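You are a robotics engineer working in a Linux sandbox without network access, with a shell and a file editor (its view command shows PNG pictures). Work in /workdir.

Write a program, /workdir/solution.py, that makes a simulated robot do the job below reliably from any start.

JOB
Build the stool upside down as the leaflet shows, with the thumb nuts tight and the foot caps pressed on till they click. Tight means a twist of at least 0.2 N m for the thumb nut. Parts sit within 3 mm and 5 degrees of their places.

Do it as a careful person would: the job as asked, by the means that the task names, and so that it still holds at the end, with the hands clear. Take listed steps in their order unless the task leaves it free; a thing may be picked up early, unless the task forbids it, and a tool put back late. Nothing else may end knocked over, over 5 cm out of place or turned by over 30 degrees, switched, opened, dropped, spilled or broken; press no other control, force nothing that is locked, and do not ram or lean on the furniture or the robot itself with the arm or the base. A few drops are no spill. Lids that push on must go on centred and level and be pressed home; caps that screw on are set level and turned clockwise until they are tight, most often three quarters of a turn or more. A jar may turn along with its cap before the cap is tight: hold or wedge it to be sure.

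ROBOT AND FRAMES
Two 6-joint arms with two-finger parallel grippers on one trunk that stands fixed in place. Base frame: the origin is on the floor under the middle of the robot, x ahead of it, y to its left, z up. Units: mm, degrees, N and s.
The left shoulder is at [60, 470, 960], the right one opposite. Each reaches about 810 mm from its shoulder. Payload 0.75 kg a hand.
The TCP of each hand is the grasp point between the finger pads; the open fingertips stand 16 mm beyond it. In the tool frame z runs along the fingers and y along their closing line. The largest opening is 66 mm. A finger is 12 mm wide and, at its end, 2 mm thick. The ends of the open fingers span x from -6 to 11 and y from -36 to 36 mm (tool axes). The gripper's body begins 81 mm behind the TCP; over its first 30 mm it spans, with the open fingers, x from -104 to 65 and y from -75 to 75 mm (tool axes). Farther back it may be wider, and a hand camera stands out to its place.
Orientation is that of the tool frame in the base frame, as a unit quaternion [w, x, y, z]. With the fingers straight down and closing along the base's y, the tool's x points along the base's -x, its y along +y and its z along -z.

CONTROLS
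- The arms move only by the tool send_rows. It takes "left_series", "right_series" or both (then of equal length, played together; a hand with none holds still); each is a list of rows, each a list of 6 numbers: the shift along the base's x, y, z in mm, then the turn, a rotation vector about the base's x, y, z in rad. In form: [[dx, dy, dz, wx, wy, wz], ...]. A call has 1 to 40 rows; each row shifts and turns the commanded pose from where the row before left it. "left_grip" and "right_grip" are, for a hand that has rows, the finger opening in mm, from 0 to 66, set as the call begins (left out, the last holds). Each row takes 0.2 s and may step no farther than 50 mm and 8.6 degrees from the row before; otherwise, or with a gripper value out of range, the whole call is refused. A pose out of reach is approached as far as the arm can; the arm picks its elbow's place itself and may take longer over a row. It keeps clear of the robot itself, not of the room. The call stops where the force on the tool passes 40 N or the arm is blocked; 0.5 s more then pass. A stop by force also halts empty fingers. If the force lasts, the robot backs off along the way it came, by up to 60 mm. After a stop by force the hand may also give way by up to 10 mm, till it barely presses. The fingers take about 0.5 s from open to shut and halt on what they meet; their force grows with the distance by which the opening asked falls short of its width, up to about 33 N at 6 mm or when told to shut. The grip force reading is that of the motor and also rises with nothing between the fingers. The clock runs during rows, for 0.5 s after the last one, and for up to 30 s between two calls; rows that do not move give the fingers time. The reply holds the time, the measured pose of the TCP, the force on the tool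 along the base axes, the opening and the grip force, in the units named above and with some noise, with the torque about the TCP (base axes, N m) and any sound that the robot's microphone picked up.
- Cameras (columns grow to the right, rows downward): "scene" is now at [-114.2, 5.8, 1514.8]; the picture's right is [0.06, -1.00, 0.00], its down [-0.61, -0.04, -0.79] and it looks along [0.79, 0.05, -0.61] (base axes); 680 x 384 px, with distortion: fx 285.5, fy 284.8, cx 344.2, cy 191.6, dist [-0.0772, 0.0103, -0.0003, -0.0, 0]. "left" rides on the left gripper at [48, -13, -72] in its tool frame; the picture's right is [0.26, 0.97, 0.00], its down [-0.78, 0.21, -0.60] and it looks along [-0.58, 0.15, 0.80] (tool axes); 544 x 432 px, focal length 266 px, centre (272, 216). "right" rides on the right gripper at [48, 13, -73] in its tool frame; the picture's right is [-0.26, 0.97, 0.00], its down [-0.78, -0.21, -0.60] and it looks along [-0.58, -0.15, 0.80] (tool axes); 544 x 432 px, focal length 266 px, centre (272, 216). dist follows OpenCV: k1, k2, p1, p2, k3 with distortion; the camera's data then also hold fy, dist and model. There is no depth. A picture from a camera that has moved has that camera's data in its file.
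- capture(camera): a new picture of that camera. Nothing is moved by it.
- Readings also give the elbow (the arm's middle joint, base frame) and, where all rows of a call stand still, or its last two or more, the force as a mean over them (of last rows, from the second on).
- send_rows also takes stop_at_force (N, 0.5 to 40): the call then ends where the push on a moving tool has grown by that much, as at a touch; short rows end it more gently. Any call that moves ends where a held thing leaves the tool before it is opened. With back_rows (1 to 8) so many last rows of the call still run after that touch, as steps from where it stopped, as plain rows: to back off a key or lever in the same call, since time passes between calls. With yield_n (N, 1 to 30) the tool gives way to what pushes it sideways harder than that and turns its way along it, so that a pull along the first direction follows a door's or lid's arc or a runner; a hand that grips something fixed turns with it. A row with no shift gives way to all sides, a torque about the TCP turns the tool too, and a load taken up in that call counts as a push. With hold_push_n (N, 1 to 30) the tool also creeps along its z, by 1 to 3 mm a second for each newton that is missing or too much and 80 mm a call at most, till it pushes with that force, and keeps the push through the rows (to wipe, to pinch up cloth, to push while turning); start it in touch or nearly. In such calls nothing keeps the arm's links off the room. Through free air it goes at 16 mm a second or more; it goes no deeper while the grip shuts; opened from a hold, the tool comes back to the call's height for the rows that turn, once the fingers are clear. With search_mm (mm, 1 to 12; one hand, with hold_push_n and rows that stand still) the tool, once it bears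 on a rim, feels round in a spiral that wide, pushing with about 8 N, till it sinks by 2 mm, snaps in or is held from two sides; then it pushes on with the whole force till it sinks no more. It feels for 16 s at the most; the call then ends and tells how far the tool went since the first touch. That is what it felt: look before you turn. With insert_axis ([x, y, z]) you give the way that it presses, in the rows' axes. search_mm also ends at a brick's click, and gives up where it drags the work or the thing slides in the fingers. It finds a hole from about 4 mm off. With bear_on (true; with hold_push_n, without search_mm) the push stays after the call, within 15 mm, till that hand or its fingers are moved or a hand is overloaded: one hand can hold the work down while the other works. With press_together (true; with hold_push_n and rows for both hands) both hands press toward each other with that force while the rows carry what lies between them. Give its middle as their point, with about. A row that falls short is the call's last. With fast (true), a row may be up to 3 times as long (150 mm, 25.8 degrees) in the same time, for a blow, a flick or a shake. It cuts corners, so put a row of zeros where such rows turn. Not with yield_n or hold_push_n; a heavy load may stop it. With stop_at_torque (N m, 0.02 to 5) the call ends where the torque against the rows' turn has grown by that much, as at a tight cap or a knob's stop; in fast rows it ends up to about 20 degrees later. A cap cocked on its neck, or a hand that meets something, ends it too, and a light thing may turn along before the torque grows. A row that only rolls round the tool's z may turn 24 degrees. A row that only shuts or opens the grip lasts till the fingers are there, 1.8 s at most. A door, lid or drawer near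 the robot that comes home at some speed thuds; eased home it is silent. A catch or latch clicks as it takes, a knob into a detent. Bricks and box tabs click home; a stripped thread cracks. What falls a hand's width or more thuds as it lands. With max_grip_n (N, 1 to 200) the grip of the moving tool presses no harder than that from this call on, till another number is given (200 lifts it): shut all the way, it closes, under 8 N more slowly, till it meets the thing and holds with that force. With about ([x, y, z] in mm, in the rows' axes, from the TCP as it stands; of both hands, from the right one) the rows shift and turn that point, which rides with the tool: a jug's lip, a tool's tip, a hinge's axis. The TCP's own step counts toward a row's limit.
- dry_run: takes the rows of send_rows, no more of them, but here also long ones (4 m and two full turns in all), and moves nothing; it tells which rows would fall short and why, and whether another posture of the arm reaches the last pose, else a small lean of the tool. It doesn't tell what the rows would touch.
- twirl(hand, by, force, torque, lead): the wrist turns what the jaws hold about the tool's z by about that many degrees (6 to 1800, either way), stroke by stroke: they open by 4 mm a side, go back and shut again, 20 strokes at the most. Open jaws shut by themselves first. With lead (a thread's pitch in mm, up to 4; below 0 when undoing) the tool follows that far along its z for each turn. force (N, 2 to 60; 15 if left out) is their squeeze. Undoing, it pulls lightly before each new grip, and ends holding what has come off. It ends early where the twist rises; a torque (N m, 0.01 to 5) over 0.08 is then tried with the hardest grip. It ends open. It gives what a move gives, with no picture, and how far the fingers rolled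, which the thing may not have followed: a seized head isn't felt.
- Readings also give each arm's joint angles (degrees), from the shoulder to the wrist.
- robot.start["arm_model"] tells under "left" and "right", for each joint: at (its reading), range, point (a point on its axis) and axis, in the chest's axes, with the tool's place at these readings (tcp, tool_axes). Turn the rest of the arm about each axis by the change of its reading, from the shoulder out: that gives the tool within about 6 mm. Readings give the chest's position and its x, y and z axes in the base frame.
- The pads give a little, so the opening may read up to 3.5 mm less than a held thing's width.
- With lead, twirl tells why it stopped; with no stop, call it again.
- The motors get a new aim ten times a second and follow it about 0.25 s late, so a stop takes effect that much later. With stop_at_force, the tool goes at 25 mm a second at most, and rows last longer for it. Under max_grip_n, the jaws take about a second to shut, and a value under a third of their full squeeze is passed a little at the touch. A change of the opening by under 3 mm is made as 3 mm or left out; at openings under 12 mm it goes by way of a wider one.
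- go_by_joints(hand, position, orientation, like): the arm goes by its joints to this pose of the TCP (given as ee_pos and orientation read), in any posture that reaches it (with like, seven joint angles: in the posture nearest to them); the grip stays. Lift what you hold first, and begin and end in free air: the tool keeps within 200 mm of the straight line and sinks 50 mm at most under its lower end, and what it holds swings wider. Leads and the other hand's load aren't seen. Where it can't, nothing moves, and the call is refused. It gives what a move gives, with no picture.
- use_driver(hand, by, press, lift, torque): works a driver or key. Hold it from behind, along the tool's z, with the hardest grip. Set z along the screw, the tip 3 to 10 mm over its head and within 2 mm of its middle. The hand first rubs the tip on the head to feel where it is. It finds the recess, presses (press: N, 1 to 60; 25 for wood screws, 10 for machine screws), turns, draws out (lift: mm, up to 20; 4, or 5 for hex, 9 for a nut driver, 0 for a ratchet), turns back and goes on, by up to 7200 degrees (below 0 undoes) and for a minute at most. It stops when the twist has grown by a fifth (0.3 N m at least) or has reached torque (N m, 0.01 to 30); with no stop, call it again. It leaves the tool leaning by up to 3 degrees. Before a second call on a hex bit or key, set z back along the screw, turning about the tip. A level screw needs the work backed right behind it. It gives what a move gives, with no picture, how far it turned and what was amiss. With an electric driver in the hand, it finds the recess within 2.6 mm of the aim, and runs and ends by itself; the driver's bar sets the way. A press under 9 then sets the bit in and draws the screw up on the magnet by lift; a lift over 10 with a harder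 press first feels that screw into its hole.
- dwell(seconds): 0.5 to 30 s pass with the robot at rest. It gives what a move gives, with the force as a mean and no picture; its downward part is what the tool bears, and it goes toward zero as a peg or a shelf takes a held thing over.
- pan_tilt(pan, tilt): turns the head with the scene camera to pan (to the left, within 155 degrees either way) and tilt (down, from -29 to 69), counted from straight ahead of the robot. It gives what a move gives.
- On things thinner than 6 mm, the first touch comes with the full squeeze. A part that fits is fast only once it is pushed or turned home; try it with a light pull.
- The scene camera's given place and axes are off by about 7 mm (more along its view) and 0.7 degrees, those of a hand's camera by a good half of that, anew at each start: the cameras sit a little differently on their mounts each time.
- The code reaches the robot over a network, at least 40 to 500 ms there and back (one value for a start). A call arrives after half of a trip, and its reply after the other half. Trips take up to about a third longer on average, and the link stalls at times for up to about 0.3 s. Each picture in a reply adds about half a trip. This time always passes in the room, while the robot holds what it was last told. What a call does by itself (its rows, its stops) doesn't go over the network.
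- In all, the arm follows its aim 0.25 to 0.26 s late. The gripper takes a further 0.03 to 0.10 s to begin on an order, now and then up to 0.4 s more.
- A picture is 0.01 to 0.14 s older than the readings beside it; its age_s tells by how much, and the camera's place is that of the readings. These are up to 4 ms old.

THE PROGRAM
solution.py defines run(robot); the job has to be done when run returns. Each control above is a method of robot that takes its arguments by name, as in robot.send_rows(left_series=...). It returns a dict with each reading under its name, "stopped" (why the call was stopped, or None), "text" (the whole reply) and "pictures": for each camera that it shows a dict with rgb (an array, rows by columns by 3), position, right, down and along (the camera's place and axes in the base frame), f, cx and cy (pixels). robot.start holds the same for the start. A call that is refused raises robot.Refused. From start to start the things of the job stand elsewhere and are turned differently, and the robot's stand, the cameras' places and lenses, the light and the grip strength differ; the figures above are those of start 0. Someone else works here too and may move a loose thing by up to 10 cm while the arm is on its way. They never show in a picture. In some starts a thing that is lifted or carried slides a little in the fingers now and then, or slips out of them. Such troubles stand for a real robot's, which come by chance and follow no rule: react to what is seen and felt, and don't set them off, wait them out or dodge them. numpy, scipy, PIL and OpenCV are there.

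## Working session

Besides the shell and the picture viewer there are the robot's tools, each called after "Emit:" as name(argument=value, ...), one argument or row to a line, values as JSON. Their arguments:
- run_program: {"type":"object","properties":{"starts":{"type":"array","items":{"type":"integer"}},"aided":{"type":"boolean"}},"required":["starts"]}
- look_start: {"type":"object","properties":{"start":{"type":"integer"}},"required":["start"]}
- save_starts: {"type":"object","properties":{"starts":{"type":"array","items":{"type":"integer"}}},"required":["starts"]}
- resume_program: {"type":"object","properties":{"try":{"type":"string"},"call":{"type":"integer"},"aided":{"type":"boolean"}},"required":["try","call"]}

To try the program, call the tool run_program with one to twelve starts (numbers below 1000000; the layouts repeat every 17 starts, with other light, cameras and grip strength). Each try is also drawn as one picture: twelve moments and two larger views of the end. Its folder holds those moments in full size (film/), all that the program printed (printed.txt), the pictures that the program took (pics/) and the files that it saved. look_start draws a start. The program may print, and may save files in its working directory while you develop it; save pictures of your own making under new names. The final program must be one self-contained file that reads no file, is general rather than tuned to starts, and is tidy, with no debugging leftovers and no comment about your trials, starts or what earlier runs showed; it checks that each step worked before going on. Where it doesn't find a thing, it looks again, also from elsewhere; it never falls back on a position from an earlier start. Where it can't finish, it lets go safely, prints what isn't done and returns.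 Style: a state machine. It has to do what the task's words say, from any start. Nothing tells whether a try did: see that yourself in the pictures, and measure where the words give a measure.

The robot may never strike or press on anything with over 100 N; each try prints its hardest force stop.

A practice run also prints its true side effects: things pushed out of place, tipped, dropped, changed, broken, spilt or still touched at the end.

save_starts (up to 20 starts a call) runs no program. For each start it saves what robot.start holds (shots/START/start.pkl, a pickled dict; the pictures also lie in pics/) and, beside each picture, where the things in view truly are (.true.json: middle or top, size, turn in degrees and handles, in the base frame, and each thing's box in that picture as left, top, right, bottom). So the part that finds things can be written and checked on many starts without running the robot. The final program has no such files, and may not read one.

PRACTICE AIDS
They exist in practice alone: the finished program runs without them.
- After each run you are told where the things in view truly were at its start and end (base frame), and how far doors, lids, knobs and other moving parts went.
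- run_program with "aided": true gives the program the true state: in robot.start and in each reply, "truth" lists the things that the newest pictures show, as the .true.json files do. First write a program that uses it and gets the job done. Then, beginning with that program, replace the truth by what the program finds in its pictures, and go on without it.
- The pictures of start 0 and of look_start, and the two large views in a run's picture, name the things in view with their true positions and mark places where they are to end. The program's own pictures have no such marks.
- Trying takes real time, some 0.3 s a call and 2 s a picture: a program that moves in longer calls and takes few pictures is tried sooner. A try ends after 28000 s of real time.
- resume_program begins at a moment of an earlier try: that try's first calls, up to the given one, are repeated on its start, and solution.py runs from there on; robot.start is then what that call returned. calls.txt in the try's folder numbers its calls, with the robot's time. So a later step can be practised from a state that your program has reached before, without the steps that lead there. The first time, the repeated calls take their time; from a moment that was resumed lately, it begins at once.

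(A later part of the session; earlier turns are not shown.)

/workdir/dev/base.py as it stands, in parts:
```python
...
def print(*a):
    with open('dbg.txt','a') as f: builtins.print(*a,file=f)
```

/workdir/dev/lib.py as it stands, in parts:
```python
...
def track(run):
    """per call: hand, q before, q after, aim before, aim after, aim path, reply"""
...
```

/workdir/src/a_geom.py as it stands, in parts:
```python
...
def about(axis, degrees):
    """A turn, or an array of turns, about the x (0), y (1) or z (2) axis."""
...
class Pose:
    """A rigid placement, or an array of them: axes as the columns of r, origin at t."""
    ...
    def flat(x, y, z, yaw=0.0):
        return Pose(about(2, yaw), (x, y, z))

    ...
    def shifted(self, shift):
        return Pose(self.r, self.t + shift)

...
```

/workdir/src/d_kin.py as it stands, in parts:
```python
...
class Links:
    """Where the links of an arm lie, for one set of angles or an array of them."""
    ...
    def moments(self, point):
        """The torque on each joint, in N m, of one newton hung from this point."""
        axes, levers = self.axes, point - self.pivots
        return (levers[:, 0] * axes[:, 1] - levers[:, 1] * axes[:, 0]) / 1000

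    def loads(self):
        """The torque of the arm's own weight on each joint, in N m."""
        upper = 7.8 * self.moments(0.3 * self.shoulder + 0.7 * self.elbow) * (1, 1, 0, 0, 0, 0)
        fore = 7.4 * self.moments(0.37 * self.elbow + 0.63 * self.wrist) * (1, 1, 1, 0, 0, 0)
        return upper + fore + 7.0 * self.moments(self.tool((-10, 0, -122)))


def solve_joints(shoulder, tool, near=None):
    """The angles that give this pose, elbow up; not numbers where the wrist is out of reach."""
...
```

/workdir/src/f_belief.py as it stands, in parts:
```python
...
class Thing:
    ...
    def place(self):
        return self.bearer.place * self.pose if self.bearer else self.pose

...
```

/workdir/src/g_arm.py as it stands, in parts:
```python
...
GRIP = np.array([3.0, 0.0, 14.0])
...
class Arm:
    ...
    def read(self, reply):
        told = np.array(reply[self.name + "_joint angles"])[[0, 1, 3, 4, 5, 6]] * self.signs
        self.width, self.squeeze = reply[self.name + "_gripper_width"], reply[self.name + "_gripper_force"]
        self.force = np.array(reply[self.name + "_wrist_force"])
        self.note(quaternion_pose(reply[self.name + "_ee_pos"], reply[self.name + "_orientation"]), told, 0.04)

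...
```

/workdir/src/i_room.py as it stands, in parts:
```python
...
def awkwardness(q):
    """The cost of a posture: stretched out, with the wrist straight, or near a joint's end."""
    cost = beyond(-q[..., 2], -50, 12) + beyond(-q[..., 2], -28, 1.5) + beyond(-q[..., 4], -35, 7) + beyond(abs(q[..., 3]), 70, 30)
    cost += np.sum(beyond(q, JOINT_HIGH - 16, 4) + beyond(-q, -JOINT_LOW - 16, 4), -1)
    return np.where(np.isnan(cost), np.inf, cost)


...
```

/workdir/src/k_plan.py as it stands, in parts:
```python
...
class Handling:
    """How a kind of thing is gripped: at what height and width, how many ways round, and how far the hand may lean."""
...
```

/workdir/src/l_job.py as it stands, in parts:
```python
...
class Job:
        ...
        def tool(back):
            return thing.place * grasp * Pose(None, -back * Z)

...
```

```bash
cd /workdir
cat > /tmp/q.py <<'EOF'
exec(open('/workdir/dev/lib.py').read())
T=pickle.load(open('dev/truth.pkl','rb'))
H=Handling(130,16,45,4,90,30)
def tot(sh,q,com):
    L=Links(sh,q); d=lambda p:(p[...,0]-sh[0])*np.cos(np.radians(q[...,0]))+(p[...,1]-sh[1])*np.sin(np.radians(q[...,0]))
    return (7.8*.7*d(L.elbow)+7.4*d(.37*L.elbow+.63*L.wrist)+7*d(L.tool((-10,0,-122)))+6.5*d(com))/1000
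def study(place):
    sh=np.array([60,470*np.sign(place.t[1]),960.]); com=place((22,22,30))
    tools=(place*H.grasps).shifted(15*Z); q=solve_joints(sh,tools); ok=awkwardness(q)<6
    t=np.where(ok,tot(sh,q,com),np.inf)
    W=Links(sh,q).wrist; best=np.full(t.shape,np.inf)
    for s in range(-180,180,15):
        R=about(2,s); tl=Pose(R@tools.r,W+(tools.t-W)@R.T); qq=solve_joints(sh,tl); c=W+(com-W)@R.T
        best=np.minimum(best,np.where(ok&(qq[...,4]<118)&(qq[...,4]>15),tot(sh,qq,c),np.inf))
    o=''
    for m in (30,50,70,90):
        k=abs(H.tilts)<=m; o+=' |%d: %4.1f %4.1f'%(m,t[:,k].min(),best[:,k].min())
    return 'r=%3.0f'%np.linalg.norm((place.t-sh)[:2])+o
out=[]
for k in sorted(T):
    for e in T[k]:
        if 'leg' in e['name']:
            p=Pose.flat(*e['centre'][:2],740,e['yaw'])*Pose(None,(-40,-40,0)); out.append(study(p)+'  %2d %s'%(k,p.t[:2].round()))
print('\n'.join(sorted(out)[::-1][:40]))
print(len(out))
for c in ((430,0),(460,0),(460,40),(450,100)):
    print(c,study(Pose.flat(c[0]+125,c[1]-125,762,90)), '\n        near',study(Pose.flat(c[0]-125,c[1]-125,762,0)))
EOF
python3 /tmp/q.py 2>&1 | grep -v Warn
```

```text
r=758 |30:  inf  inf |50:  inf  inf |70: 14.6 11.8 |90: 14.6 11.8   2 [809. 354.]
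r=753 |30:  inf  inf |50:  inf  inf |70:  inf  inf |90:  inf  inf   9 [790. 284.]
r=743 |30:  inf  inf |50:  inf  inf |70: 14.2 11.5 |90: 14.2 11.3  14 [ 791. -340.]
r=729 |30:  inf  inf |50: 13.8 11.6 |70: 13.5 10.9 |90: 13.5 10.7   4 [ 786. -531.]
r=719 |30:  inf  inf |50: 14.1 12.2 |70: 13.8 11.4 |90: 13.8 11.3   8 [752. 275.]
r=702 |30:  inf  inf |50: 13.2 10.6 |70: 13.2 10.6 |90: 13.2 10.6  11 [741. 299.]
r=699 |30:  inf  inf |50: 13.4 10.7 |70: 13.1  9.9 |90: 13.1  9.9   0 [756. 401.]
r=698 |30:  inf  inf |50: 13.4 10.5 |70: 13.1  9.7 |90: 13.1  9.7   5 [ 706. -207.]
r=688 |30: 13.8 12.1 |50: 12.8 10.2 |70: 12.8 10.2 |90: 12.8 10.2   2 [ 733. -329.]
r=682 |30:  inf  inf |50: 13.3 11.8 |70: 13.1 11.1 |90: 13.1 11.1   1 [ 646. -122.]
r=679 |30: 13.9 11.6 |50: 13.2 10.1 |70: 13.2 10.1 |90: 13.2 10.1   6 [ 738. -425.]
r=672 |30: 13.5 11.6 |50: 12.9 10.0 |70: 12.6  9.4 |90: 12.6  9.4   0 [ 661. -171.]
r=660 |30: 13.3 11.7 |50: 12.6 10.2 |70: 12.4  9.6 |90: 12.4  9.6  14 [673. 224.]
r=649 |30: 13.1 10.8 |50: 12.5  9.4 |70: 12.5  9.4 |90: 12.5  9.4  10 [693. 327.]
r=648 |30: 13.0 11.0 |50: 12.3  9.4 |70: 12.1  8.7 |90: 12.1  8.6  13 [ 706. -422.]
r=647 |30: 13.1 11.7 |50: 12.6 10.3 |70: 12.4  9.8 |90: 12.4  9.8   9 [ 688. -314.]
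r=643 |30: 13.0 11.0 |50: 12.4  9.4 |70: 12.2  8.7 |90: 12.2  8.7   2 [ 643. -199.]
r=641 |30: 12.9 11.2 |50: 12.4  9.7 |70: 12.1  9.3 |90: 12.1  9.3   4 [ 687. -334.]
r=638 |30: 12.9 11.2 |50: 12.3  9.8 |70: 12.1  9.3 |90: 12.1  9.3  11 [613. 151.]
r=629 |30: 12.4 10.4 |50: 11.8  8.8 |70: 11.6  7.9 |90: 11.6  7.8  10 [ 679. -359.]
r=626 |30: 12.6 10.9 |50: 12.1  9.5 |70: 11.9  9.0 |90: 11.9  9.0  11 [ 685. -502.]
r=625 |30: 12.6 10.6 |50: 12.1  9.2 |70: 11.9  8.5 |90: 11.9  8.5  13 [625. 205.]
r=625 |30: 12.0 10.5 |50: 11.5  9.2 |70: 11.5  9.2 |90: 11.5  9.2   9 [619. 191.]
r=618 |30: 12.0 10.5 |50: 11.4  8.9 |70: 11.2  8.0 |90: 11.2  7.9   4 [568. 118.]
r=616 |30: 12.4 10.4 |50: 11.8  8.9 |70: 11.6  8.1 |90: 11.6  8.1   7 [ 636. -250.]
r=606 |30: 12.0 10.1 |50: 11.4  8.6 |70: 11.2  7.8 |90: 11.2  7.7   7 [665. 428.]
r=606 |30: 11.9 10.6 |50: 11.4  9.3 |70: 11.2  8.7 |90: 11.2  8.7  16 [536. -95.]
r=606 |30: 11.9 10.0 |50: 11.3  8.5 |70: 11.1  7.7 |90: 11.1  7.6   6 [650. 328.]
r=604 |30: 12.0 10.0 |50: 11.5  8.5 |70: 11.3  7.7 |90: 11.3  7.6  12 [ 659. -392.]
r=603 |30: 11.9 10.4 |50: 11.4  9.1 |70: 11.3  8.4 |90: 11.3  8.3  12 [586. 175.]
r=601 |30: 12.0  9.9 |50: 11.4  8.4 |70: 11.2  7.6 |90: 11.2  7.5   0 [656. 548.]
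r=598 |30: 11.9  9.8 |50: 11.3  8.3 |70: 11.1  7.5 |90: 11.1  7.4  16 [ 635. -303.]
r=594 |30: 11.6 10.3 |50: 11.1  9.0 |70: 10.9  8.3 |90: 10.9  8.3  13 [ 610. -248.]
r=594 |30: 11.6  9.5 |50: 11.0  8.2 |70: 11.0  8.2 |90: 11.0  8.2  11 [ 647. -379.]
r=590 |30: 11.4  9.7 |50: 10.8  8.7 |70: 10.8  8.7 |90: 10.8  8.7  14 [ 649. -443.]
r=580 |30: 11.1  9.5 |50: 10.6  8.2 |70: 10.3  7.0 |90: 10.3  7.0   4 [629. 360.]
r=572 |30: 11.4  9.8 |50: 11.0  8.6 |70: 10.8  8.1 |90: 10.8  8.1   5 [490. -93.]
r=568 |30: 11.1  8.8 |50: 10.6  7.9 |70: 10.6  7.9 |90: 10.6  7.9  14 [602. 299.]
r=566 |30: 11.4  9.5 |50: 10.9  8.2 |70: 10.8  7.6 |90: 10.8  7.6   3 [624. 509.]
r=564 |30: 10.8  8.8 |50: 10.4  7.5 |70: 10.1  6.4 |90: 10.1  6.4   8 [ 606. -329.]
68
(430, 0) r=603 |30: 11.9 10.5 |50: 11.4  9.1 |70: 11.2  8.4 |90: 11.2  8.4 
        near r=423 |30:  7.7  5.8 |50:  7.3  4.6 |70:  7.3  4.2 |90:  7.3  4.2
(460, 0) r=628 |30: 12.5 11.0 |50: 11.9  9.6 |70: 11.7  9.0 |90: 11.7  9.0 
        near r=441 |30:  8.2  6.4 |50:  7.8  5.2 |70:  7.8  4.8 |90:  7.8  4.8
(460, 40) r=651 |30: 13.1 11.7 |50: 12.6 10.4 |70: 12.3  9.7 |90: 12.3  9.7 
        near r=473 |30:  9.0  7.0 |50:  8.5  5.8 |70:  8.4  5.3 |90:  8.4  5.3
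(450, 100) r=681 |30:  inf  inf |50: 13.4 11.6 |70: 13.2 11.0 |90: 13.2 10.9 
        near r=518 |30: 10.0  8.0 |50:  9.5  6.6 |70:  9.4  6.0 |90:  9.4  5.9
```

```bash
cd /workdir && cat > /tmp/q.py <<'EOF'
exec(open('/workdir/dev/lib.py').read())
out=[]
for run in ('024_start7','024_start3'):
  for e in track(run):
    r=e['r']; h=e['h']
    if 14<r[h+'_gripper_width']<18 and len(e['path'])>4 and (e['q']-e['q0'])[2]<-2 and not r['stopped'] and e['path'][-1,2]<e['path'][-4,2]:
        L=Links(e['sh'],e['q']); m=L.moments(L.tool(GRIP))
        out.append('tot3 %.2f own3 %.1f lag %s q %s c %d%s F %s'%(L.loads()[2]+6.5*m[2],L.loads()[2],(e['q']-e['path'][-1])[1:].round(1),e['q'][1:3].round(),e['c'],h[0],r[h+'_wrist_force']))
out=sorted(out)[::-1]; print('\n'.join(out[:14]+out[14::6]))
EOF
python3 /tmp/q.py; grep -n "UPSET\|PICK l\|CHECK " runs/024_start3/dbg.txt | grep -v "===" | sed -n '/ 3[5-9][0-9] /,$p' | cut -c1-150 | head -14
```

```text
tot3 6.25 own3 3.7 lag [ 6.8  1.1  0.5  0.4 -0.6] q [42. 57.] c 161r F [3.8, 3.1, -11.4]
tot3 6.23 own3 3.7 lag [ 1.2  2.2  0.1 -0.5  0.2] q [45. 49.] c 137r F [-6.9, -6.1, -7.8]
tot3 6.18 own3 3.6 lag [ 6.7  1.4  0.4  0.1 -0.2] q [40. 65.] c 165r F [2.4, 3.3, -12.2]
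tot3 6.13 own3 3.7 lag [ 5.2  1.8  0.2 -0.3 -0.1] q [44. 48.] c 111r F [1.7, 1.9, -10.1]
tot3 6.08 own3 3.6 lag [ 1.5  1.4  0.3 -0.1 -0.1] q [47. 43.] c 71r F [-6.9, -6.1, -9.8]
tot3 5.99 own3 3.6 lag [ 1.5  1.3 -0.9 -0.2 -0.5] q [48. 46.] c 198r F [-8.2, -4.1, -9.1]
tot3 5.90 own3 3.6 lag [ 6.4  1.2 -0.  -0.   0.1] q [46. 49.] c 175r F [4.0, 1.8, -11.6]
tot3 5.90 own3 3.6 lag [ 1.4  1.3 -0.3 -0.3  0.3] q [43. 49.] c 91l F [-7.4, 3.5, -8.9]
tot3 5.79 own3 3.5 lag [ 6.2  1.1 -0.2  0.1 -0.2] q [44. 52.] c 179r F [6.4, 2.7, -10.4]
tot3 5.78 own3 3.6 lag [ 6.4  0.4 -0.2  0.7 -0.4] q [42. 57.] c 338l F [5.0, -0.9, -11.6]
tot3 5.73 own3 3.5 lag [ 5.7  3.3  0.1 -1.2 -0.6] q [48. 46.] c 306l F [6.5, -1.2, -10.2]
tot3 5.71 own3 3.6 lag [ 6.5  0.9 -0.4  0.  -0.5] q [41. 61.] c 341l F [4.0, 0.5, -12.6]
tot3 5.71 own3 3.5 lag [ 6.3  1.1 -0.6  0.1  0.4] q [43. 54.] c 185r F [4.7, 1.3, -11.8]
tot3 5.71 own3 3.5 lag [ 1.5  1.1  0.3 -0.1  0.3] q [41. 51.] c 35l F [-5.8, 3.4, -9.2]
tot3 5.70 own3 3.5 lag [ 6.8  1.1 -0.2  0.1  0.2] q [39. 62.] c 204r F [5.4, 2.5, -12.2]
tot3 5.60 own3 3.5 lag [ 5.7  2.  -0.3 -0.5 -0.3] q [46. 49.] c 310l F [4.4, -1.2, -11.6]
tot3 5.53 own3 3.4 lag [ 4.2  1.3  0.  -0.  -0.5] q [24. 83.] c 60l F [0.7, -0.8, -9.8]
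tot3 5.51 own3 3.4 lag [ 6.1  1.3  0.4 -0.1  0.1] q [37. 66.] c 329l F [3.3, 0.9, -11.2]
tot3 5.44 own3 3.4 lag [ 6.5  1.2  0.3 -0.3 -0.2] q [38. 64.] c 381l F [4.8, 0.6, -12.5]
tot3 5.41 own3 3.4 lag [ 4.   1.2  0.6 -0.2 -0.1] q [28. 77.] c 293r F [-0.1, 0.1, -10.2]
tot3 5.31 own3 3.4 lag [ 5.4  1.   0.6 -0.3  0.1] q [36. 60.] c 332l F [2.8, 0.0, -10.9]
tot3 5.17 own3 3.4 lag [ 6.   1.   0.6 -0.1 -0.1] q [35. 69.] c 335l F [4.0, 1.2, -10.6]
tot3 4.96 own3 3.4 lag [ 1.1  1.3 -0.6 -0.6  0.4] q [46. 51.] c 41l F [-6.5, 3.9, -8.6]
894: 381  524.8 CHECK leg 0.17 [-0.34 -0.38 -0.33  0.01 -0.    0.17]
901: 383  532.5 CHECK again leg 0.09 [-0.21 -0.16 -0.27  0.01 -0.01  0.05]
906: 385  536.8 CHECK again leg 0.10 [-0.16 -0.16 -0.38  0.01  0.    0.07]
907: 385  536.8 UPSET CHECK Upset('the leg does not sit right')
941: 395  553.1 UPSET SEARCH Upset('stopped in row 2 (left hand): the force on the tool passed its limit at 44 N (the readings are from after the stop
965: 403  567.5 UPSET SEARCH Upset('stopped in row 16 (left hand): the force on the tool passed its limit at 42 N (the readings are from after the sto
989: 413  583.4 UPSET SEARCH Upset('stopped in row 3 (left hand): the force on the tool passed its limit at 46 N (the readings are from after the stop
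1014: 423  599.0 UPSET SEARCH Upset('stopped in row 3 (left hand): the force on the tool passed its limit at 48 N (the readings are from after the sto
1040: 433  614.9 UPSET SEARCH Upset('stopped in row 3 (left hand): the force on the tool passed its limit at 56 N (the readings are from after the sto
1065: 443  630.7 UPSET SEARCH Upset('stopped in row 3 (left hand): the force on the tool passed its limit at 56 N (the readings are from after the sto
1090: 453  646.5 UPSET SEARCH Upset('stopped in row 3 (left hand): the force on the tool passed its limit at 46 N (the readings are from after the sto
1114: 463  662.5 UPSET SEARCH Upset('stopped in row 3 (left hand): the force on the tool passed its limit at 58 N (the readings are from after the sto
1138: 473  678.6 UPSET SEARCH Upset('stopped in row 3 (left hand): the force on the tool passed its limit at 51 N (the readings are from after the sto
1164: 483  694.5 UPSET SEARCH Upset('stopped in row 3 (left hand): the force on the tool passed its limit at 51 N (the readings are from after the sto
```

```bash
cd /workdir; wc -l src/*.py; cat src/g_arm.py
```

```text
   204 src/a_geom.py
   107 src/b_pic.py
    73 src/c_fit.py
    66 src/d_kin.py
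    70 src/e_parts.py
   142 src/f_belief.py
   111 src/f_find.py
   216 src/g_arm.py
   209 src/h_world.py
   142 src/i_room.py
   203 src/j_cell.py
   243 src/k_plan.py
   421 src/l_job.py
  2207 total


# ---------------------------------------------------------------- an arm with its hand and camera

GRIP = np.array([3.0, 0.0, 14.0])
FINGER_EDGES = [((8.13, 2.34, 16), (17.41, 22.43, -30), 0.5, 16), ((8, 0, 16.3), (-1, 0, 16.3), 0.85, 6),
                ((-1.79, 0, 16), (-25.75, 6.71, -50), 0.95, 20)]
FINGER_HULLS = [np.array([(8.2, 0, 16.3), (-1.9, 0, 16.3), (8.2, 2.3, 16.3), (-1.9, 2.3, 16.3), (-30, 7.9, -62), (-19, 34, -62),
                          (17.4, 22.4, -30), (21, 3.8, -21), (20, 8, -62), (20, 34, -62)]),
                np.array([(x, y, z) for x, z in ((20, -38), (26, -41), (30, -46), (32, -52), (29, -66), (0, -66)) for y in (7, 25)])]
OFFSETS, BASE, FLEX, WRIST, LOCAL = slice(0, 6), slice(6, 12), slice(12, 18), slice(18, 24), slice(24, 30)
LOCAL_SPREAD = spread(0.6, 0.12)
USUAL_LOADS = np.array([0, 6.5, 3.4, 0, 0.15, 0])
STIFFNESS = np.array([1.7, 3.0, 4.5, 1.0, 1.5, 0.5])
SHIFT_GRID = np.array(list(itertools.product(range(-4, 5), repeat=3)))


def quaternion_pose(position, q):
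    return Pose(Rotation.from_quat([q[1], q[2], q[3], q[0]]).as_matrix(), position)


class Arm:
    """Knows where the hand truly is from the readings, and makes up for the friction of the joints."""

    def __init__(self, name, start, belief):
        self.name, self.side, self.belief = name, SIDES[name], belief
        self.shoulder = np.array([60.0, 470.0 * self.side, 960.0])
        self.signs = np.array([-self.side, 1, 1, -self.side, 1, -self.side])
        self.errors = np.zeros(30)
        belief.add(self, np.r_[1.8, 1.2, 1.2, 4, 3, 5, spread(2.5, 0.2, 0.01), 0, 0.15, 0.3, 1.5, 1.5, 0, spread(0.8, 0.2), LOCAL_SPREAD])
        self.q = None
        self.read(start)
        self.aim = self.q.copy()
        self.bias, self.ripple = np.zeros((2, 6))
        self.load, self.load_at = 0.0, GRIP
        picture = Picture(start["pictures"][name])
        self.cast = picture.cast
        self.given_mount = quaternion_pose(start[name + "_ee_pos"], start[name + "_orientation"]).inv * picture.given
        self.camera = Thing(self.given_mount, self)
        belief.add(self.camera, np.zeros(6))
        self.held, self.parked = None, False

    # readings

    def read(self, reply):
        told = np.array(reply[self.name + "_joint angles"])[[0, 1, 3, 4, 5, 6]] * self.signs
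        self.width, self.squeeze = reply[self.name + "_gripper_width"], reply[self.name + "_gripper_force"]
        self.force = np.array(reply[self.name + "_wrist_force"])
        self.note(quaternion_pose(reply[self.name + "_ee_pos"], reply[self.name + "_orientation"]), told, 0.04)

    def note(self, tool, told, sigma):
        """Takes the joint angles from a reading of the tool's pose and a coarser one of their own."""
        links = Links(self.shoulder, told)
        scale = 1 / spread(0.06, 0.035)
        rows = np.vstack([links.rates(links.tool.t) * scale[:, None], np.eye(6) / sigma])
        q = told + np.linalg.lstsq(rows, np.r_[tool.minus(links.tool) * scale, np.zeros(6)], rcond=None)[0]
        if self.q is not None:
            kept = math.exp(-np.linalg.norm((q - self.q) * (1, 1, 0.7, 0.5, 0.5, 0.3)) / 20)
            self.belief.fade(self.block[LOCAL], LOCAL_SPREAD, kept)
            self.errors[LOCAL] *= kept
        self.q = q
        self.correct(0)

    # the true pose

    def correct(self, change):
        if np.any(change) or np.isscalar(change):
            self.errors += change
            self.place = self.true_pose(self.q)

    def true_links(self, q):
        loads = Links(self.shoulder, q).loads() - USUAL_LOADS
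        return Links(self.shoulder, q + self.errors[OFFSETS] + self.errors[FLEX] * loads), loads

    def true_pose(self, q):
        base = Pose(None, self.shoulder).nudged(self.errors[BASE]) * Pose(None, -self.shoulder)
        return (base * self.true_links(q)[0].tool * Pose().nudged(self.errors[WRIST])).nudged(self.errors[LOCAL])

    def rates(self, point, size):
        links, loads = self.true_links(self.q)
        joints, lever = links.rates(point), point - self.place.t
        rates = np.zeros((6, size))
        rates[:, self.block] = np.c_[joints, carried(np.eye(3), point - self.shoulder), joints * loads,
                                     carried(self.place.r, lever), carried(np.eye(3), lever)]
        return rates

    def joints_for(self, tool, near):
        """The readings at which the tool truly has this pose."""
        offsets, goal = self.errors[OFFSETS], tool
        for _ in range(3):
            near = solve_joints(self.shoulder, goal, None if near is None else near + offsets) - offsets
            if not np.all((near > JOINT_LOW) & (near < JOINT_HIGH)):
                raise Upset("out of reach")
            goal = goal.nudged(tool.minus(self.true_pose(near)))
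        return near

    # the camera

    def finger_points(self):
        points, tangents = [], []
        for side, (a, b, share, count) in itertools.product((1, -1), FINGER_EDGES):
            a, b = ((np.array(p) + (0, self.width / 2, 0)) * (1, side, 1) for p in (a, b))
            points.append(a + (b - a) * np.linspace(0.06, share, count)[:, None])
            tangents.append(np.tile(unit(b - a), (count, 1)))
        return np.vstack(points), np.vstack(tangents)

    def find_mount(self, picture):
        """Finds where the camera sits on the hand from the outline of the fingers. Returns how well that fits."""
        points, tangents = self.finger_points()
        inner = np.c_[np.full(len(points), 5.0), np.sign(points[:, 1]) * (self.width / 2 + 4), np.minimum(points[:, 2], 10) - 3]

        def outline(mount):
            pixels = picture.project(points, mount)
            normals = unit((picture.project(points + 0.01 * tangents, mount) - pixels)[:, ::-1] * (1, -1))
            return pixels, normals * -np.sign(np.sum(normals * (picture.project(inner, mount) - pixels), 1))[:, None]

        pixels, normals = outline(self.given_mount)
        shown = picture.shows(pixels, 10)
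        shifts = np.array(list(itertools.product(np.arange(-14.0, 15), repeat=3)))
        tried = picture.project(points[shown] - shifts[:, None], self.given_mount)
        dark = cv2.GaussianBlur(picture.paint["dark"], (0, 0), 1.5)
        contrast = read_at(dark, tried - 2 * normals[shown]) - read_at(dark, tried + 2 * normals[shown])
        error = np.r_[shifts[np.argmax(np.clip(contrast, 0, 0.5).sum(1) - 0.01 * np.sum(shifts ** 2, 1))], 0, 0, 0]
        for reach in (7, 4, 2.5):
            pixels, normals = outline(self.given_mount.nudged(error))
            shift, weight = picture.seek(pixels, normals, np.ones(len(pixels), bool), "dark", reach)
            pixels = pixels + normals * shift[:, None]

            def misfit(e):
                off = np.sum((picture.project(points, self.given_mount.nudged(e)) - pixels) * normals, 1)
                return np.r_[off * np.sqrt(weight) * 8 / reach, e / spread(6.0, 0.3)]

            error = optimize.least_squares(misfit, error, loss="soft_l1", x_scale=spread(1.0, 0.3)).x
        self.camera.pose = self.given_mount.nudged(error)
        return np.mean((abs(shift) < 1) & (weight > 0.2))

    def develop(self, data):
        """A picture from the hand's camera, placed where it truly was taken and with the fingers masked."""
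        picture = Picture(data, self.cast)
        self.cast = picture.cast
        self.note(picture.given * self.given_mount.inv, self.q, 1.0)
        self.mask_fingers(picture, self.width)
        return picture

    def mask_fingers(self, picture, width):
        picture.pose = self.camera.place
        for hull, side in itertools.product(FINGER_HULLS, (1, -1)):
            picture.cover(picture.blocked, self.place((hull + (0, width / 2, 0)) * (1, side, 1)))

    # friction

    def band(self, q):
        """For each joint, where it comes to rest relative to its aim: the middle and half the width."""
        links = Links(self.shoulder, q)
        own = links.loads()[1]
        extra = links.moments(links.tool(self.load_at)) * self.load
        middle = np.array([0, 0.55 + 0.13 * own, 0.3, 0, 0, 0]) + extra / STIFFNESS + self.bias
        return middle, np.array([0.17, 0.3 + 0.125 * own, 0.4, 0.12, 0.2, 0.15]) + abs(extra) * (0, 0.125, 0.07, 0.1, 0.1, 0)

    def strain(self):
        """Where each joint stands relative to the middle of its band, and the band's half width."""
        middle, slack = self.band(self.q)
        return self.q - self.aim - middle - self.ripple, slack

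    def pent_up(self, point):
        """How far this point would move if nothing held it."""
        rest, slack = self.strain()
        return Links(self.shoulder, self.q).rates(point)[:3] @ (np.clip(rest, -slack, slack) - rest)

    def aims_along(self, path):
        """Aims that take the joints through these angles."""
        rest, slack = self.strain()
        aims, before, push = [], self.q, -np.clip(rest / slack, -1, 1)
        for q in path:
            moved = abs(q - before) > 0.3 * np.minimum(slack, 0.5)
            push = np.where(moved, np.sign(q - before), push)
            before = np.where(moved, q, before)
            middle, slack = self.band(q)
            aims.append(q - middle + push * slack)
        return aims

    def shift_for(self, point, wanted, scale):
        """The plain shift of the command that comes nearest to the wanted move of a point, and the move it gives."""
        links = Links(self.shoulder, self.q)
        rates, to_joints = links.rates(point), np.linalg.inv(links.rates(links.tool.t))[:, :3]
        rest, slack = self.strain()
        rest, best = np.clip(rest, -slack, slack), wanted[:3]
        for step in (1.6, 0.5, 0.15):
            shifts = best + step * SHIFT_GRID
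            turns = shifts @ to_joints.T
            moves = (turns - np.clip(turns, rest - slack, rest + slack)) @ rates.T
            k = np.argmin(np.sum(((moves - wanted) / scale) ** 2, 1) + 0.01 * np.sum(shifts ** 2, 1))
            best = shifts[k]
        return best, moves[k]

    def learn(self, before, rate):
        """After a move through free air, a joint that was just moving stands at the edge of its band."""
        rest, slack = self.strain()
        moving = abs(self.q - before) > 0.25 * np.minimum(slack, 0.6)
        miss = rest - np.where(moving, -np.sign(self.q - before) * slack, np.clip(rest, -slack, slack))
        lasting = rate * np.clip(miss, -0.8, 0.8)
        self.bias += lasting
        self.ripple += miss - lasting

    def rows(self, aims):
        """The rows that lead the command through these aims, cut up where a step is too long."""
        rows = []
        for aim in aims:
            for count in itertools.count(1):
                poses = [Links(self.shoulder, self.aim + (aim - self.aim) * k / count).tool for k in range(count + 1)]
                steps = np.array([b.minus(a) for a, b in zip(poses, poses[1:])])
                if np.all(np.linalg.norm(steps[:, :3], axis=1) < 49) and np.all(np.linalg.norm(steps[:, 3:], axis=1) < 0.148):
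                    break
            rows += steps.tolist()
            self.aim = aim
        return rows
```

```bash
cd /workdir; cat src/a_geom.py src/d_kin.py
```

```text
import contextlib
import enum
import itertools
import math

import cv2
import numpy as np
from scipy import linalg, ndimage, optimize
from scipy.spatial.transform import Rotation

X, Y, Z = np.eye(3)
TABLE_Z = 740.0


class Upset(Exception):
    """Something has not gone as planned."""


# ---------------------------------------------------------------- geometry

def unit(v):
    return v / np.maximum(np.linalg.norm(v, axis=-1, keepdims=True), 1e-12)


def turn(vector):
    return Rotation.from_rotvec(vector).as_matrix()


def turn_of(matrix):
    return Rotation.from_matrix(matrix).as_rotvec()


def wrap(degrees, period=360.0):
    return (degrees + period / 2) % period - period / 2


def heading(v):
    return np.degrees(np.arctan2(v[..., 1], v[..., 0]))


def sigmoid(x):
    return 0.5 + 0.5 * np.tanh(x / 2)


def about(axis, degrees):
    """A turn, or an array of turns, about the x (0), y (1) or z (2) axis."""
    angle = np.radians(degrees)
    i, j = (axis + 1) % 3, (axis + 2) % 3
    r = np.zeros(np.shape(angle) + (3, 3))
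    r[..., axis, axis] = 1
    r[..., i, i] = r[..., j, j] = np.cos(angle)
    r[..., j, i] = np.sin(angle)
    r[..., i, j] = -r[..., j, i]
    return r


def beyond(value, limit, scale):
    """A cost that is nil up to the limit and grows with the square of the excess."""
    return np.square(np.maximum((value - limit) / scale, 0))


class Pose:
    """A rigid placement, or an array of them: axes as the columns of r, origin at t."""

    def __init__(self, r=None, t=(0, 0, 0)):
        self.r = np.eye(3) if r is None else np.array(r, float)
        self.t = np.array(t, float)

    @staticmethod
    def flat(x, y, z, yaw=0.0):
        return Pose(about(2, yaw), (x, y, z))

    def __mul__(self, other):
        return Pose(self.r @ other.r, (self.r @ other.t[..., None])[..., 0] + self.t)

    def __call__(self, points):
        points = np.asarray(points, float)
        return points @ self.r.swapaxes(-1, -2) + (self.t[..., None, :] if points.ndim > 1 else self.t)

    def __getitem__(self, index):
        return Pose(self.r[index], np.broadcast_to(self.t, self.r.shape[:-1])[index])

    @property
    def inv(self):
        return Pose(self.r.swapaxes(-1, -2), -(self.t[..., None, :] @ self.r)[..., 0, :])

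    @property
    def yaw(self):
        return heading(self.r[..., 0])

    @property
    def lean(self):
        return np.degrees(np.arccos(np.clip(self.r[..., 2, 2], -1, 1)))

    def shifted(self, shift):
        return Pose(self.r, self.t + shift)

    def nudged(self, twist):
        """Shifted and turned about its own origin, along the parent's axes."""
        return Pose(turn(twist[3:]) @ self.r, self.t + twist[:3])

    def minus(self, other):
        return np.r_[self.t - other.t, turn_of(self.r @ other.r.T)]


# ---------------------------------------------------------------- shapes

def circle(radius, centre=(0, 0), sides=32):
    a = np.arange(sides) * 2 * np.pi / sides
    return np.c_[np.cos(a), np.sin(a)] * radius * (1 + 3.3 / sides ** 2) + centre


def oblong(x0, x1, y0, y1):
    return np.array([[x0, y0], [x1, y0], [x1, y1], [x0, y1]], float)


def rounded_square(half, radius, steps=5):
    corners = []
    for k in range(4):
        a = np.radians(90 * k + np.linspace(0, 90, steps))
        centre = (half - radius) * np.sign([np.cos(a[1]), np.sin(a[1])])
        corners.append(centre + radius * np.c_[np.cos(a), np.sin(a)])
    return np.vstack(corners)


def along(outline, z, count):
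    """Points spread evenly along a closed outline, at this height."""
    closed = np.vstack([outline, outline[:1]])
    way = np.r_[0, np.cumsum(np.linalg.norm(np.diff(closed, axis=0), axis=1))]
    marks = (np.arange(count) + 0.5) * way[-1] / count
    return np.c_[np.interp(marks, way, closed[:, 0]), np.interp(marks, way, closed[:, 1]), np.full(count, z)]


def grid(*axes):
    return np.array(list(itertools.product(*axes)), float)


class Solid:
    """A convex solid made of like outlines stacked along z."""

    def __init__(self, levels, paint, creases=False):
        self.paint = paint
        v = np.array([np.c_[ring, np.full(len(ring), z)] for ring, z in levels])
        m, n, _ = v.shape
        ahead = np.roll(v, -1, axis=1)
        sides = unit(np.cross(ahead[:-1] - v[:-1], v[1:] - v[:-1])).reshape(-1, 3)
        self.normals = np.vstack([sides, -Z, Z])
        self.offsets = np.r_[np.sum(sides * v[:-1].reshape(-1, 3), 1), -v[0, 0, 2], v[-1, 0, 2]]
        face = np.arange((m - 1) * n).reshape(m - 1, n)
        below = np.vstack([np.full(n, face.size), face])
        above = np.vstack([face, np.full(n, face.size + 1)])
        self.starts = np.vstack([v.reshape(-1, 3), v[:-1].reshape(-1, 3)])
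        self.ends = np.vstack([ahead.reshape(-1, 3), v[1:].reshape(-1, 3)])
        self.left = np.r_[below.ravel(), np.roll(face, 1, axis=1).ravel()]
        self.right = np.r_[above.ravel(), face.ravel()]
        bend = np.sum(self.normals[self.left] * self.normals[self.right], 1)
        self.sharp = (bend < 0.5) & creases
        self.corners = v.reshape(-1, 3)
        self.centre = self.corners.mean(0)
        self.radius = np.linalg.norm(self.corners - self.centre, axis=1).max()

    def edges(self, eye):
        """Edges that face the eye: their numbers, and whether each is an outline."""
        facing = self.normals @ eye > self.offsets
        outline = facing[self.left] != facing[self.right]
        index = np.flatnonzero(outline | (self.sharp & facing[self.left]))
        return index, outline[index]

    def hides(self, points, eye, grow=-0.15):
        """Which of the points it hides from the eye."""
        rays = eye - points
        along = np.clip(np.sum((self.centre - points) * rays, 1) / np.sum(rays ** 2, 1), 0, 1)
        gap = np.linalg.norm(points + along[:, None] * rays - self.centre, axis=1)
        near = np.flatnonzero(gap < self.radius + abs(grow))
        room = self.offsets + grow - points[near] @ self.normals.T
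        rate = rays[near] @ self.normals.T
        cut = room / np.where(abs(rate) < 1e-9, 1e-9, rate)
        first = np.where(rate <= -1e-9, cut, 0).max(1, initial=0)
        last = np.where(rate > -1e-9, cut, 1).min(1, initial=1)
        hidden = np.zeros(len(points), bool)
        hidden[near] = first < last
        return hidden


class Hole:
    """The upper rim of a hole."""

    def __init__(self, centre, radius, paint):
        self.paint = paint
        self.centre = np.array(centre, float)
        self.starts = np.c_[circle(radius, centre[:2]), np.full(32, centre[2])]
        self.ends = np.roll(self.starts, -1, axis=0)

    def edges(self, eye):
        count = len(self.starts) if eye[2] > self.centre[2] else 0
        return np.arange(count), np.zeros(count, bool)


def turned(profile, paint, centre=(0, 0), sides=32, creases=False):
    return Solid([(circle(r, centre, sides), z) for r, z in profile], paint, creases)


def prism(outline, z0, z1, paint, creases=True):
    return Solid([(outline, z0), (outline, z1)], paint, creases)


# ---------------------------------------------------------------- the arm's links

SIDES = {"left": 1, "right": -1}
UPPER_ARM, FOREARM, HAND = np.array([59.55, 0, 300.0]), 300.0, 199.72
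TOOL_AXES = np.array([-Z, Y, X]).T
DOWN = np.diag([-1.0, 1.0, -1.0])
JOINT_LOW = np.array([-175, -104, 2, -175, -105, -175.0])
JOINT_HIGH = np.array([175, 70, 178, 175, 126, 175.0])


class Links:
    """Where the links of an arm lie, for one set of angles or an array of them."""

    def __init__(self, shoulder, q):
        waist = about(2, q[..., 0])
        self.shoulder = shoulder
        self.elbow = shoulder + waist @ about(1, q[..., 1]) @ UPPER_ARM
        fore = waist @ about(1, q[..., 1] + q[..., 2] - 90)
        self.wrist = self.elbow + FOREARM * fore[..., 0]
        hand = fore @ about(0, q[..., 3]) @ about(1, q[..., 4])
        self.tool = Pose(hand @ about(0, q[..., 5]) @ TOOL_AXES, self.wrist + HAND * hand[..., 0])
        self.frames = waist, fore, hand

    @property
    def axes(self):
        waist, fore, hand = self.frames
        return np.array([Z, waist[:, 1], waist[:, 1], fore[:, 0], hand[:, 1], hand[:, 0]])

    @property
    def pivots(self):
        return np.array([self.shoulder, self.shoulder, self.elbow, self.wrist, self.wrist, self.wrist])

    def rates(self, point):
        """The shift of a point on the hand and its turn, for each degree of each joint."""
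        axes = self.axes
        return np.radians(np.c_[np.cross(axes, point - self.pivots), axes].T)

    def moments(self, point):
        """The torque on each joint, in N m, of one newton hung from this point."""
        axes, levers = self.axes, point - self.pivots
        return (levers[:, 0] * axes[:, 1] - levers[:, 1] * axes[:, 0]) / 1000

    def loads(self):
        """The torque of the arm's own weight on each joint, in N m."""
        upper = 7.8 * self.moments(0.3 * self.shoulder + 0.7 * self.elbow) * (1, 1, 0, 0, 0, 0)
        fore = 7.4 * self.moments(0.37 * self.elbow + 0.63 * self.wrist) * (1, 1, 1, 0, 0, 0)
        return upper + fore + 7.0 * self.moments(self.tool((-10, 0, -122)))


def solve_joints(shoulder, tool, near=None):
    """The angles that give this pose, elbow up; not numbers where the wrist is out of reach."""
    d = tool.t - HAND * tool.r[..., 2] - shoulder
    span, upper = np.linalg.norm(d, axis=-1), np.linalg.norm(UPPER_ARM)
    span = np.where((span > 100) & (span < upper + FOREARM - 0.5), span, np.nan)
    rise = np.degrees(np.arcsin(d[..., 2] / span))
    kink = math.degrees(math.atan2(UPPER_ARM[0], UPPER_ARM[2]))
    at_shoulder = np.degrees(np.arccos((upper ** 2 + span ** 2 - FOREARM ** 2) / (2 * upper * span)))
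    at_wrist = np.degrees(np.arccos((FOREARM ** 2 + span ** 2 - upper ** 2) / (2 * FOREARM * span)))
    q1, q2, pitch = heading(d), 90 - kink - rise - at_shoulder, at_wrist - rise
    m = (about(2, q1) @ about(1, pitch)).swapaxes(-1, -2) @ tool.r @ TOOL_AXES.T
    wrist = np.degrees([np.arctan2(m[..., 1, 0], -m[..., 2, 0]), np.arccos(np.clip(m[..., 0, 0], -1, 1)),
                        np.arctan2(m[..., 0, 1], m[..., 0, 2])])
    q = np.stack([q1, q2, pitch + 90 - q2, *wrist], -1)
    return q if near is None else near + wrap(q - near)
```

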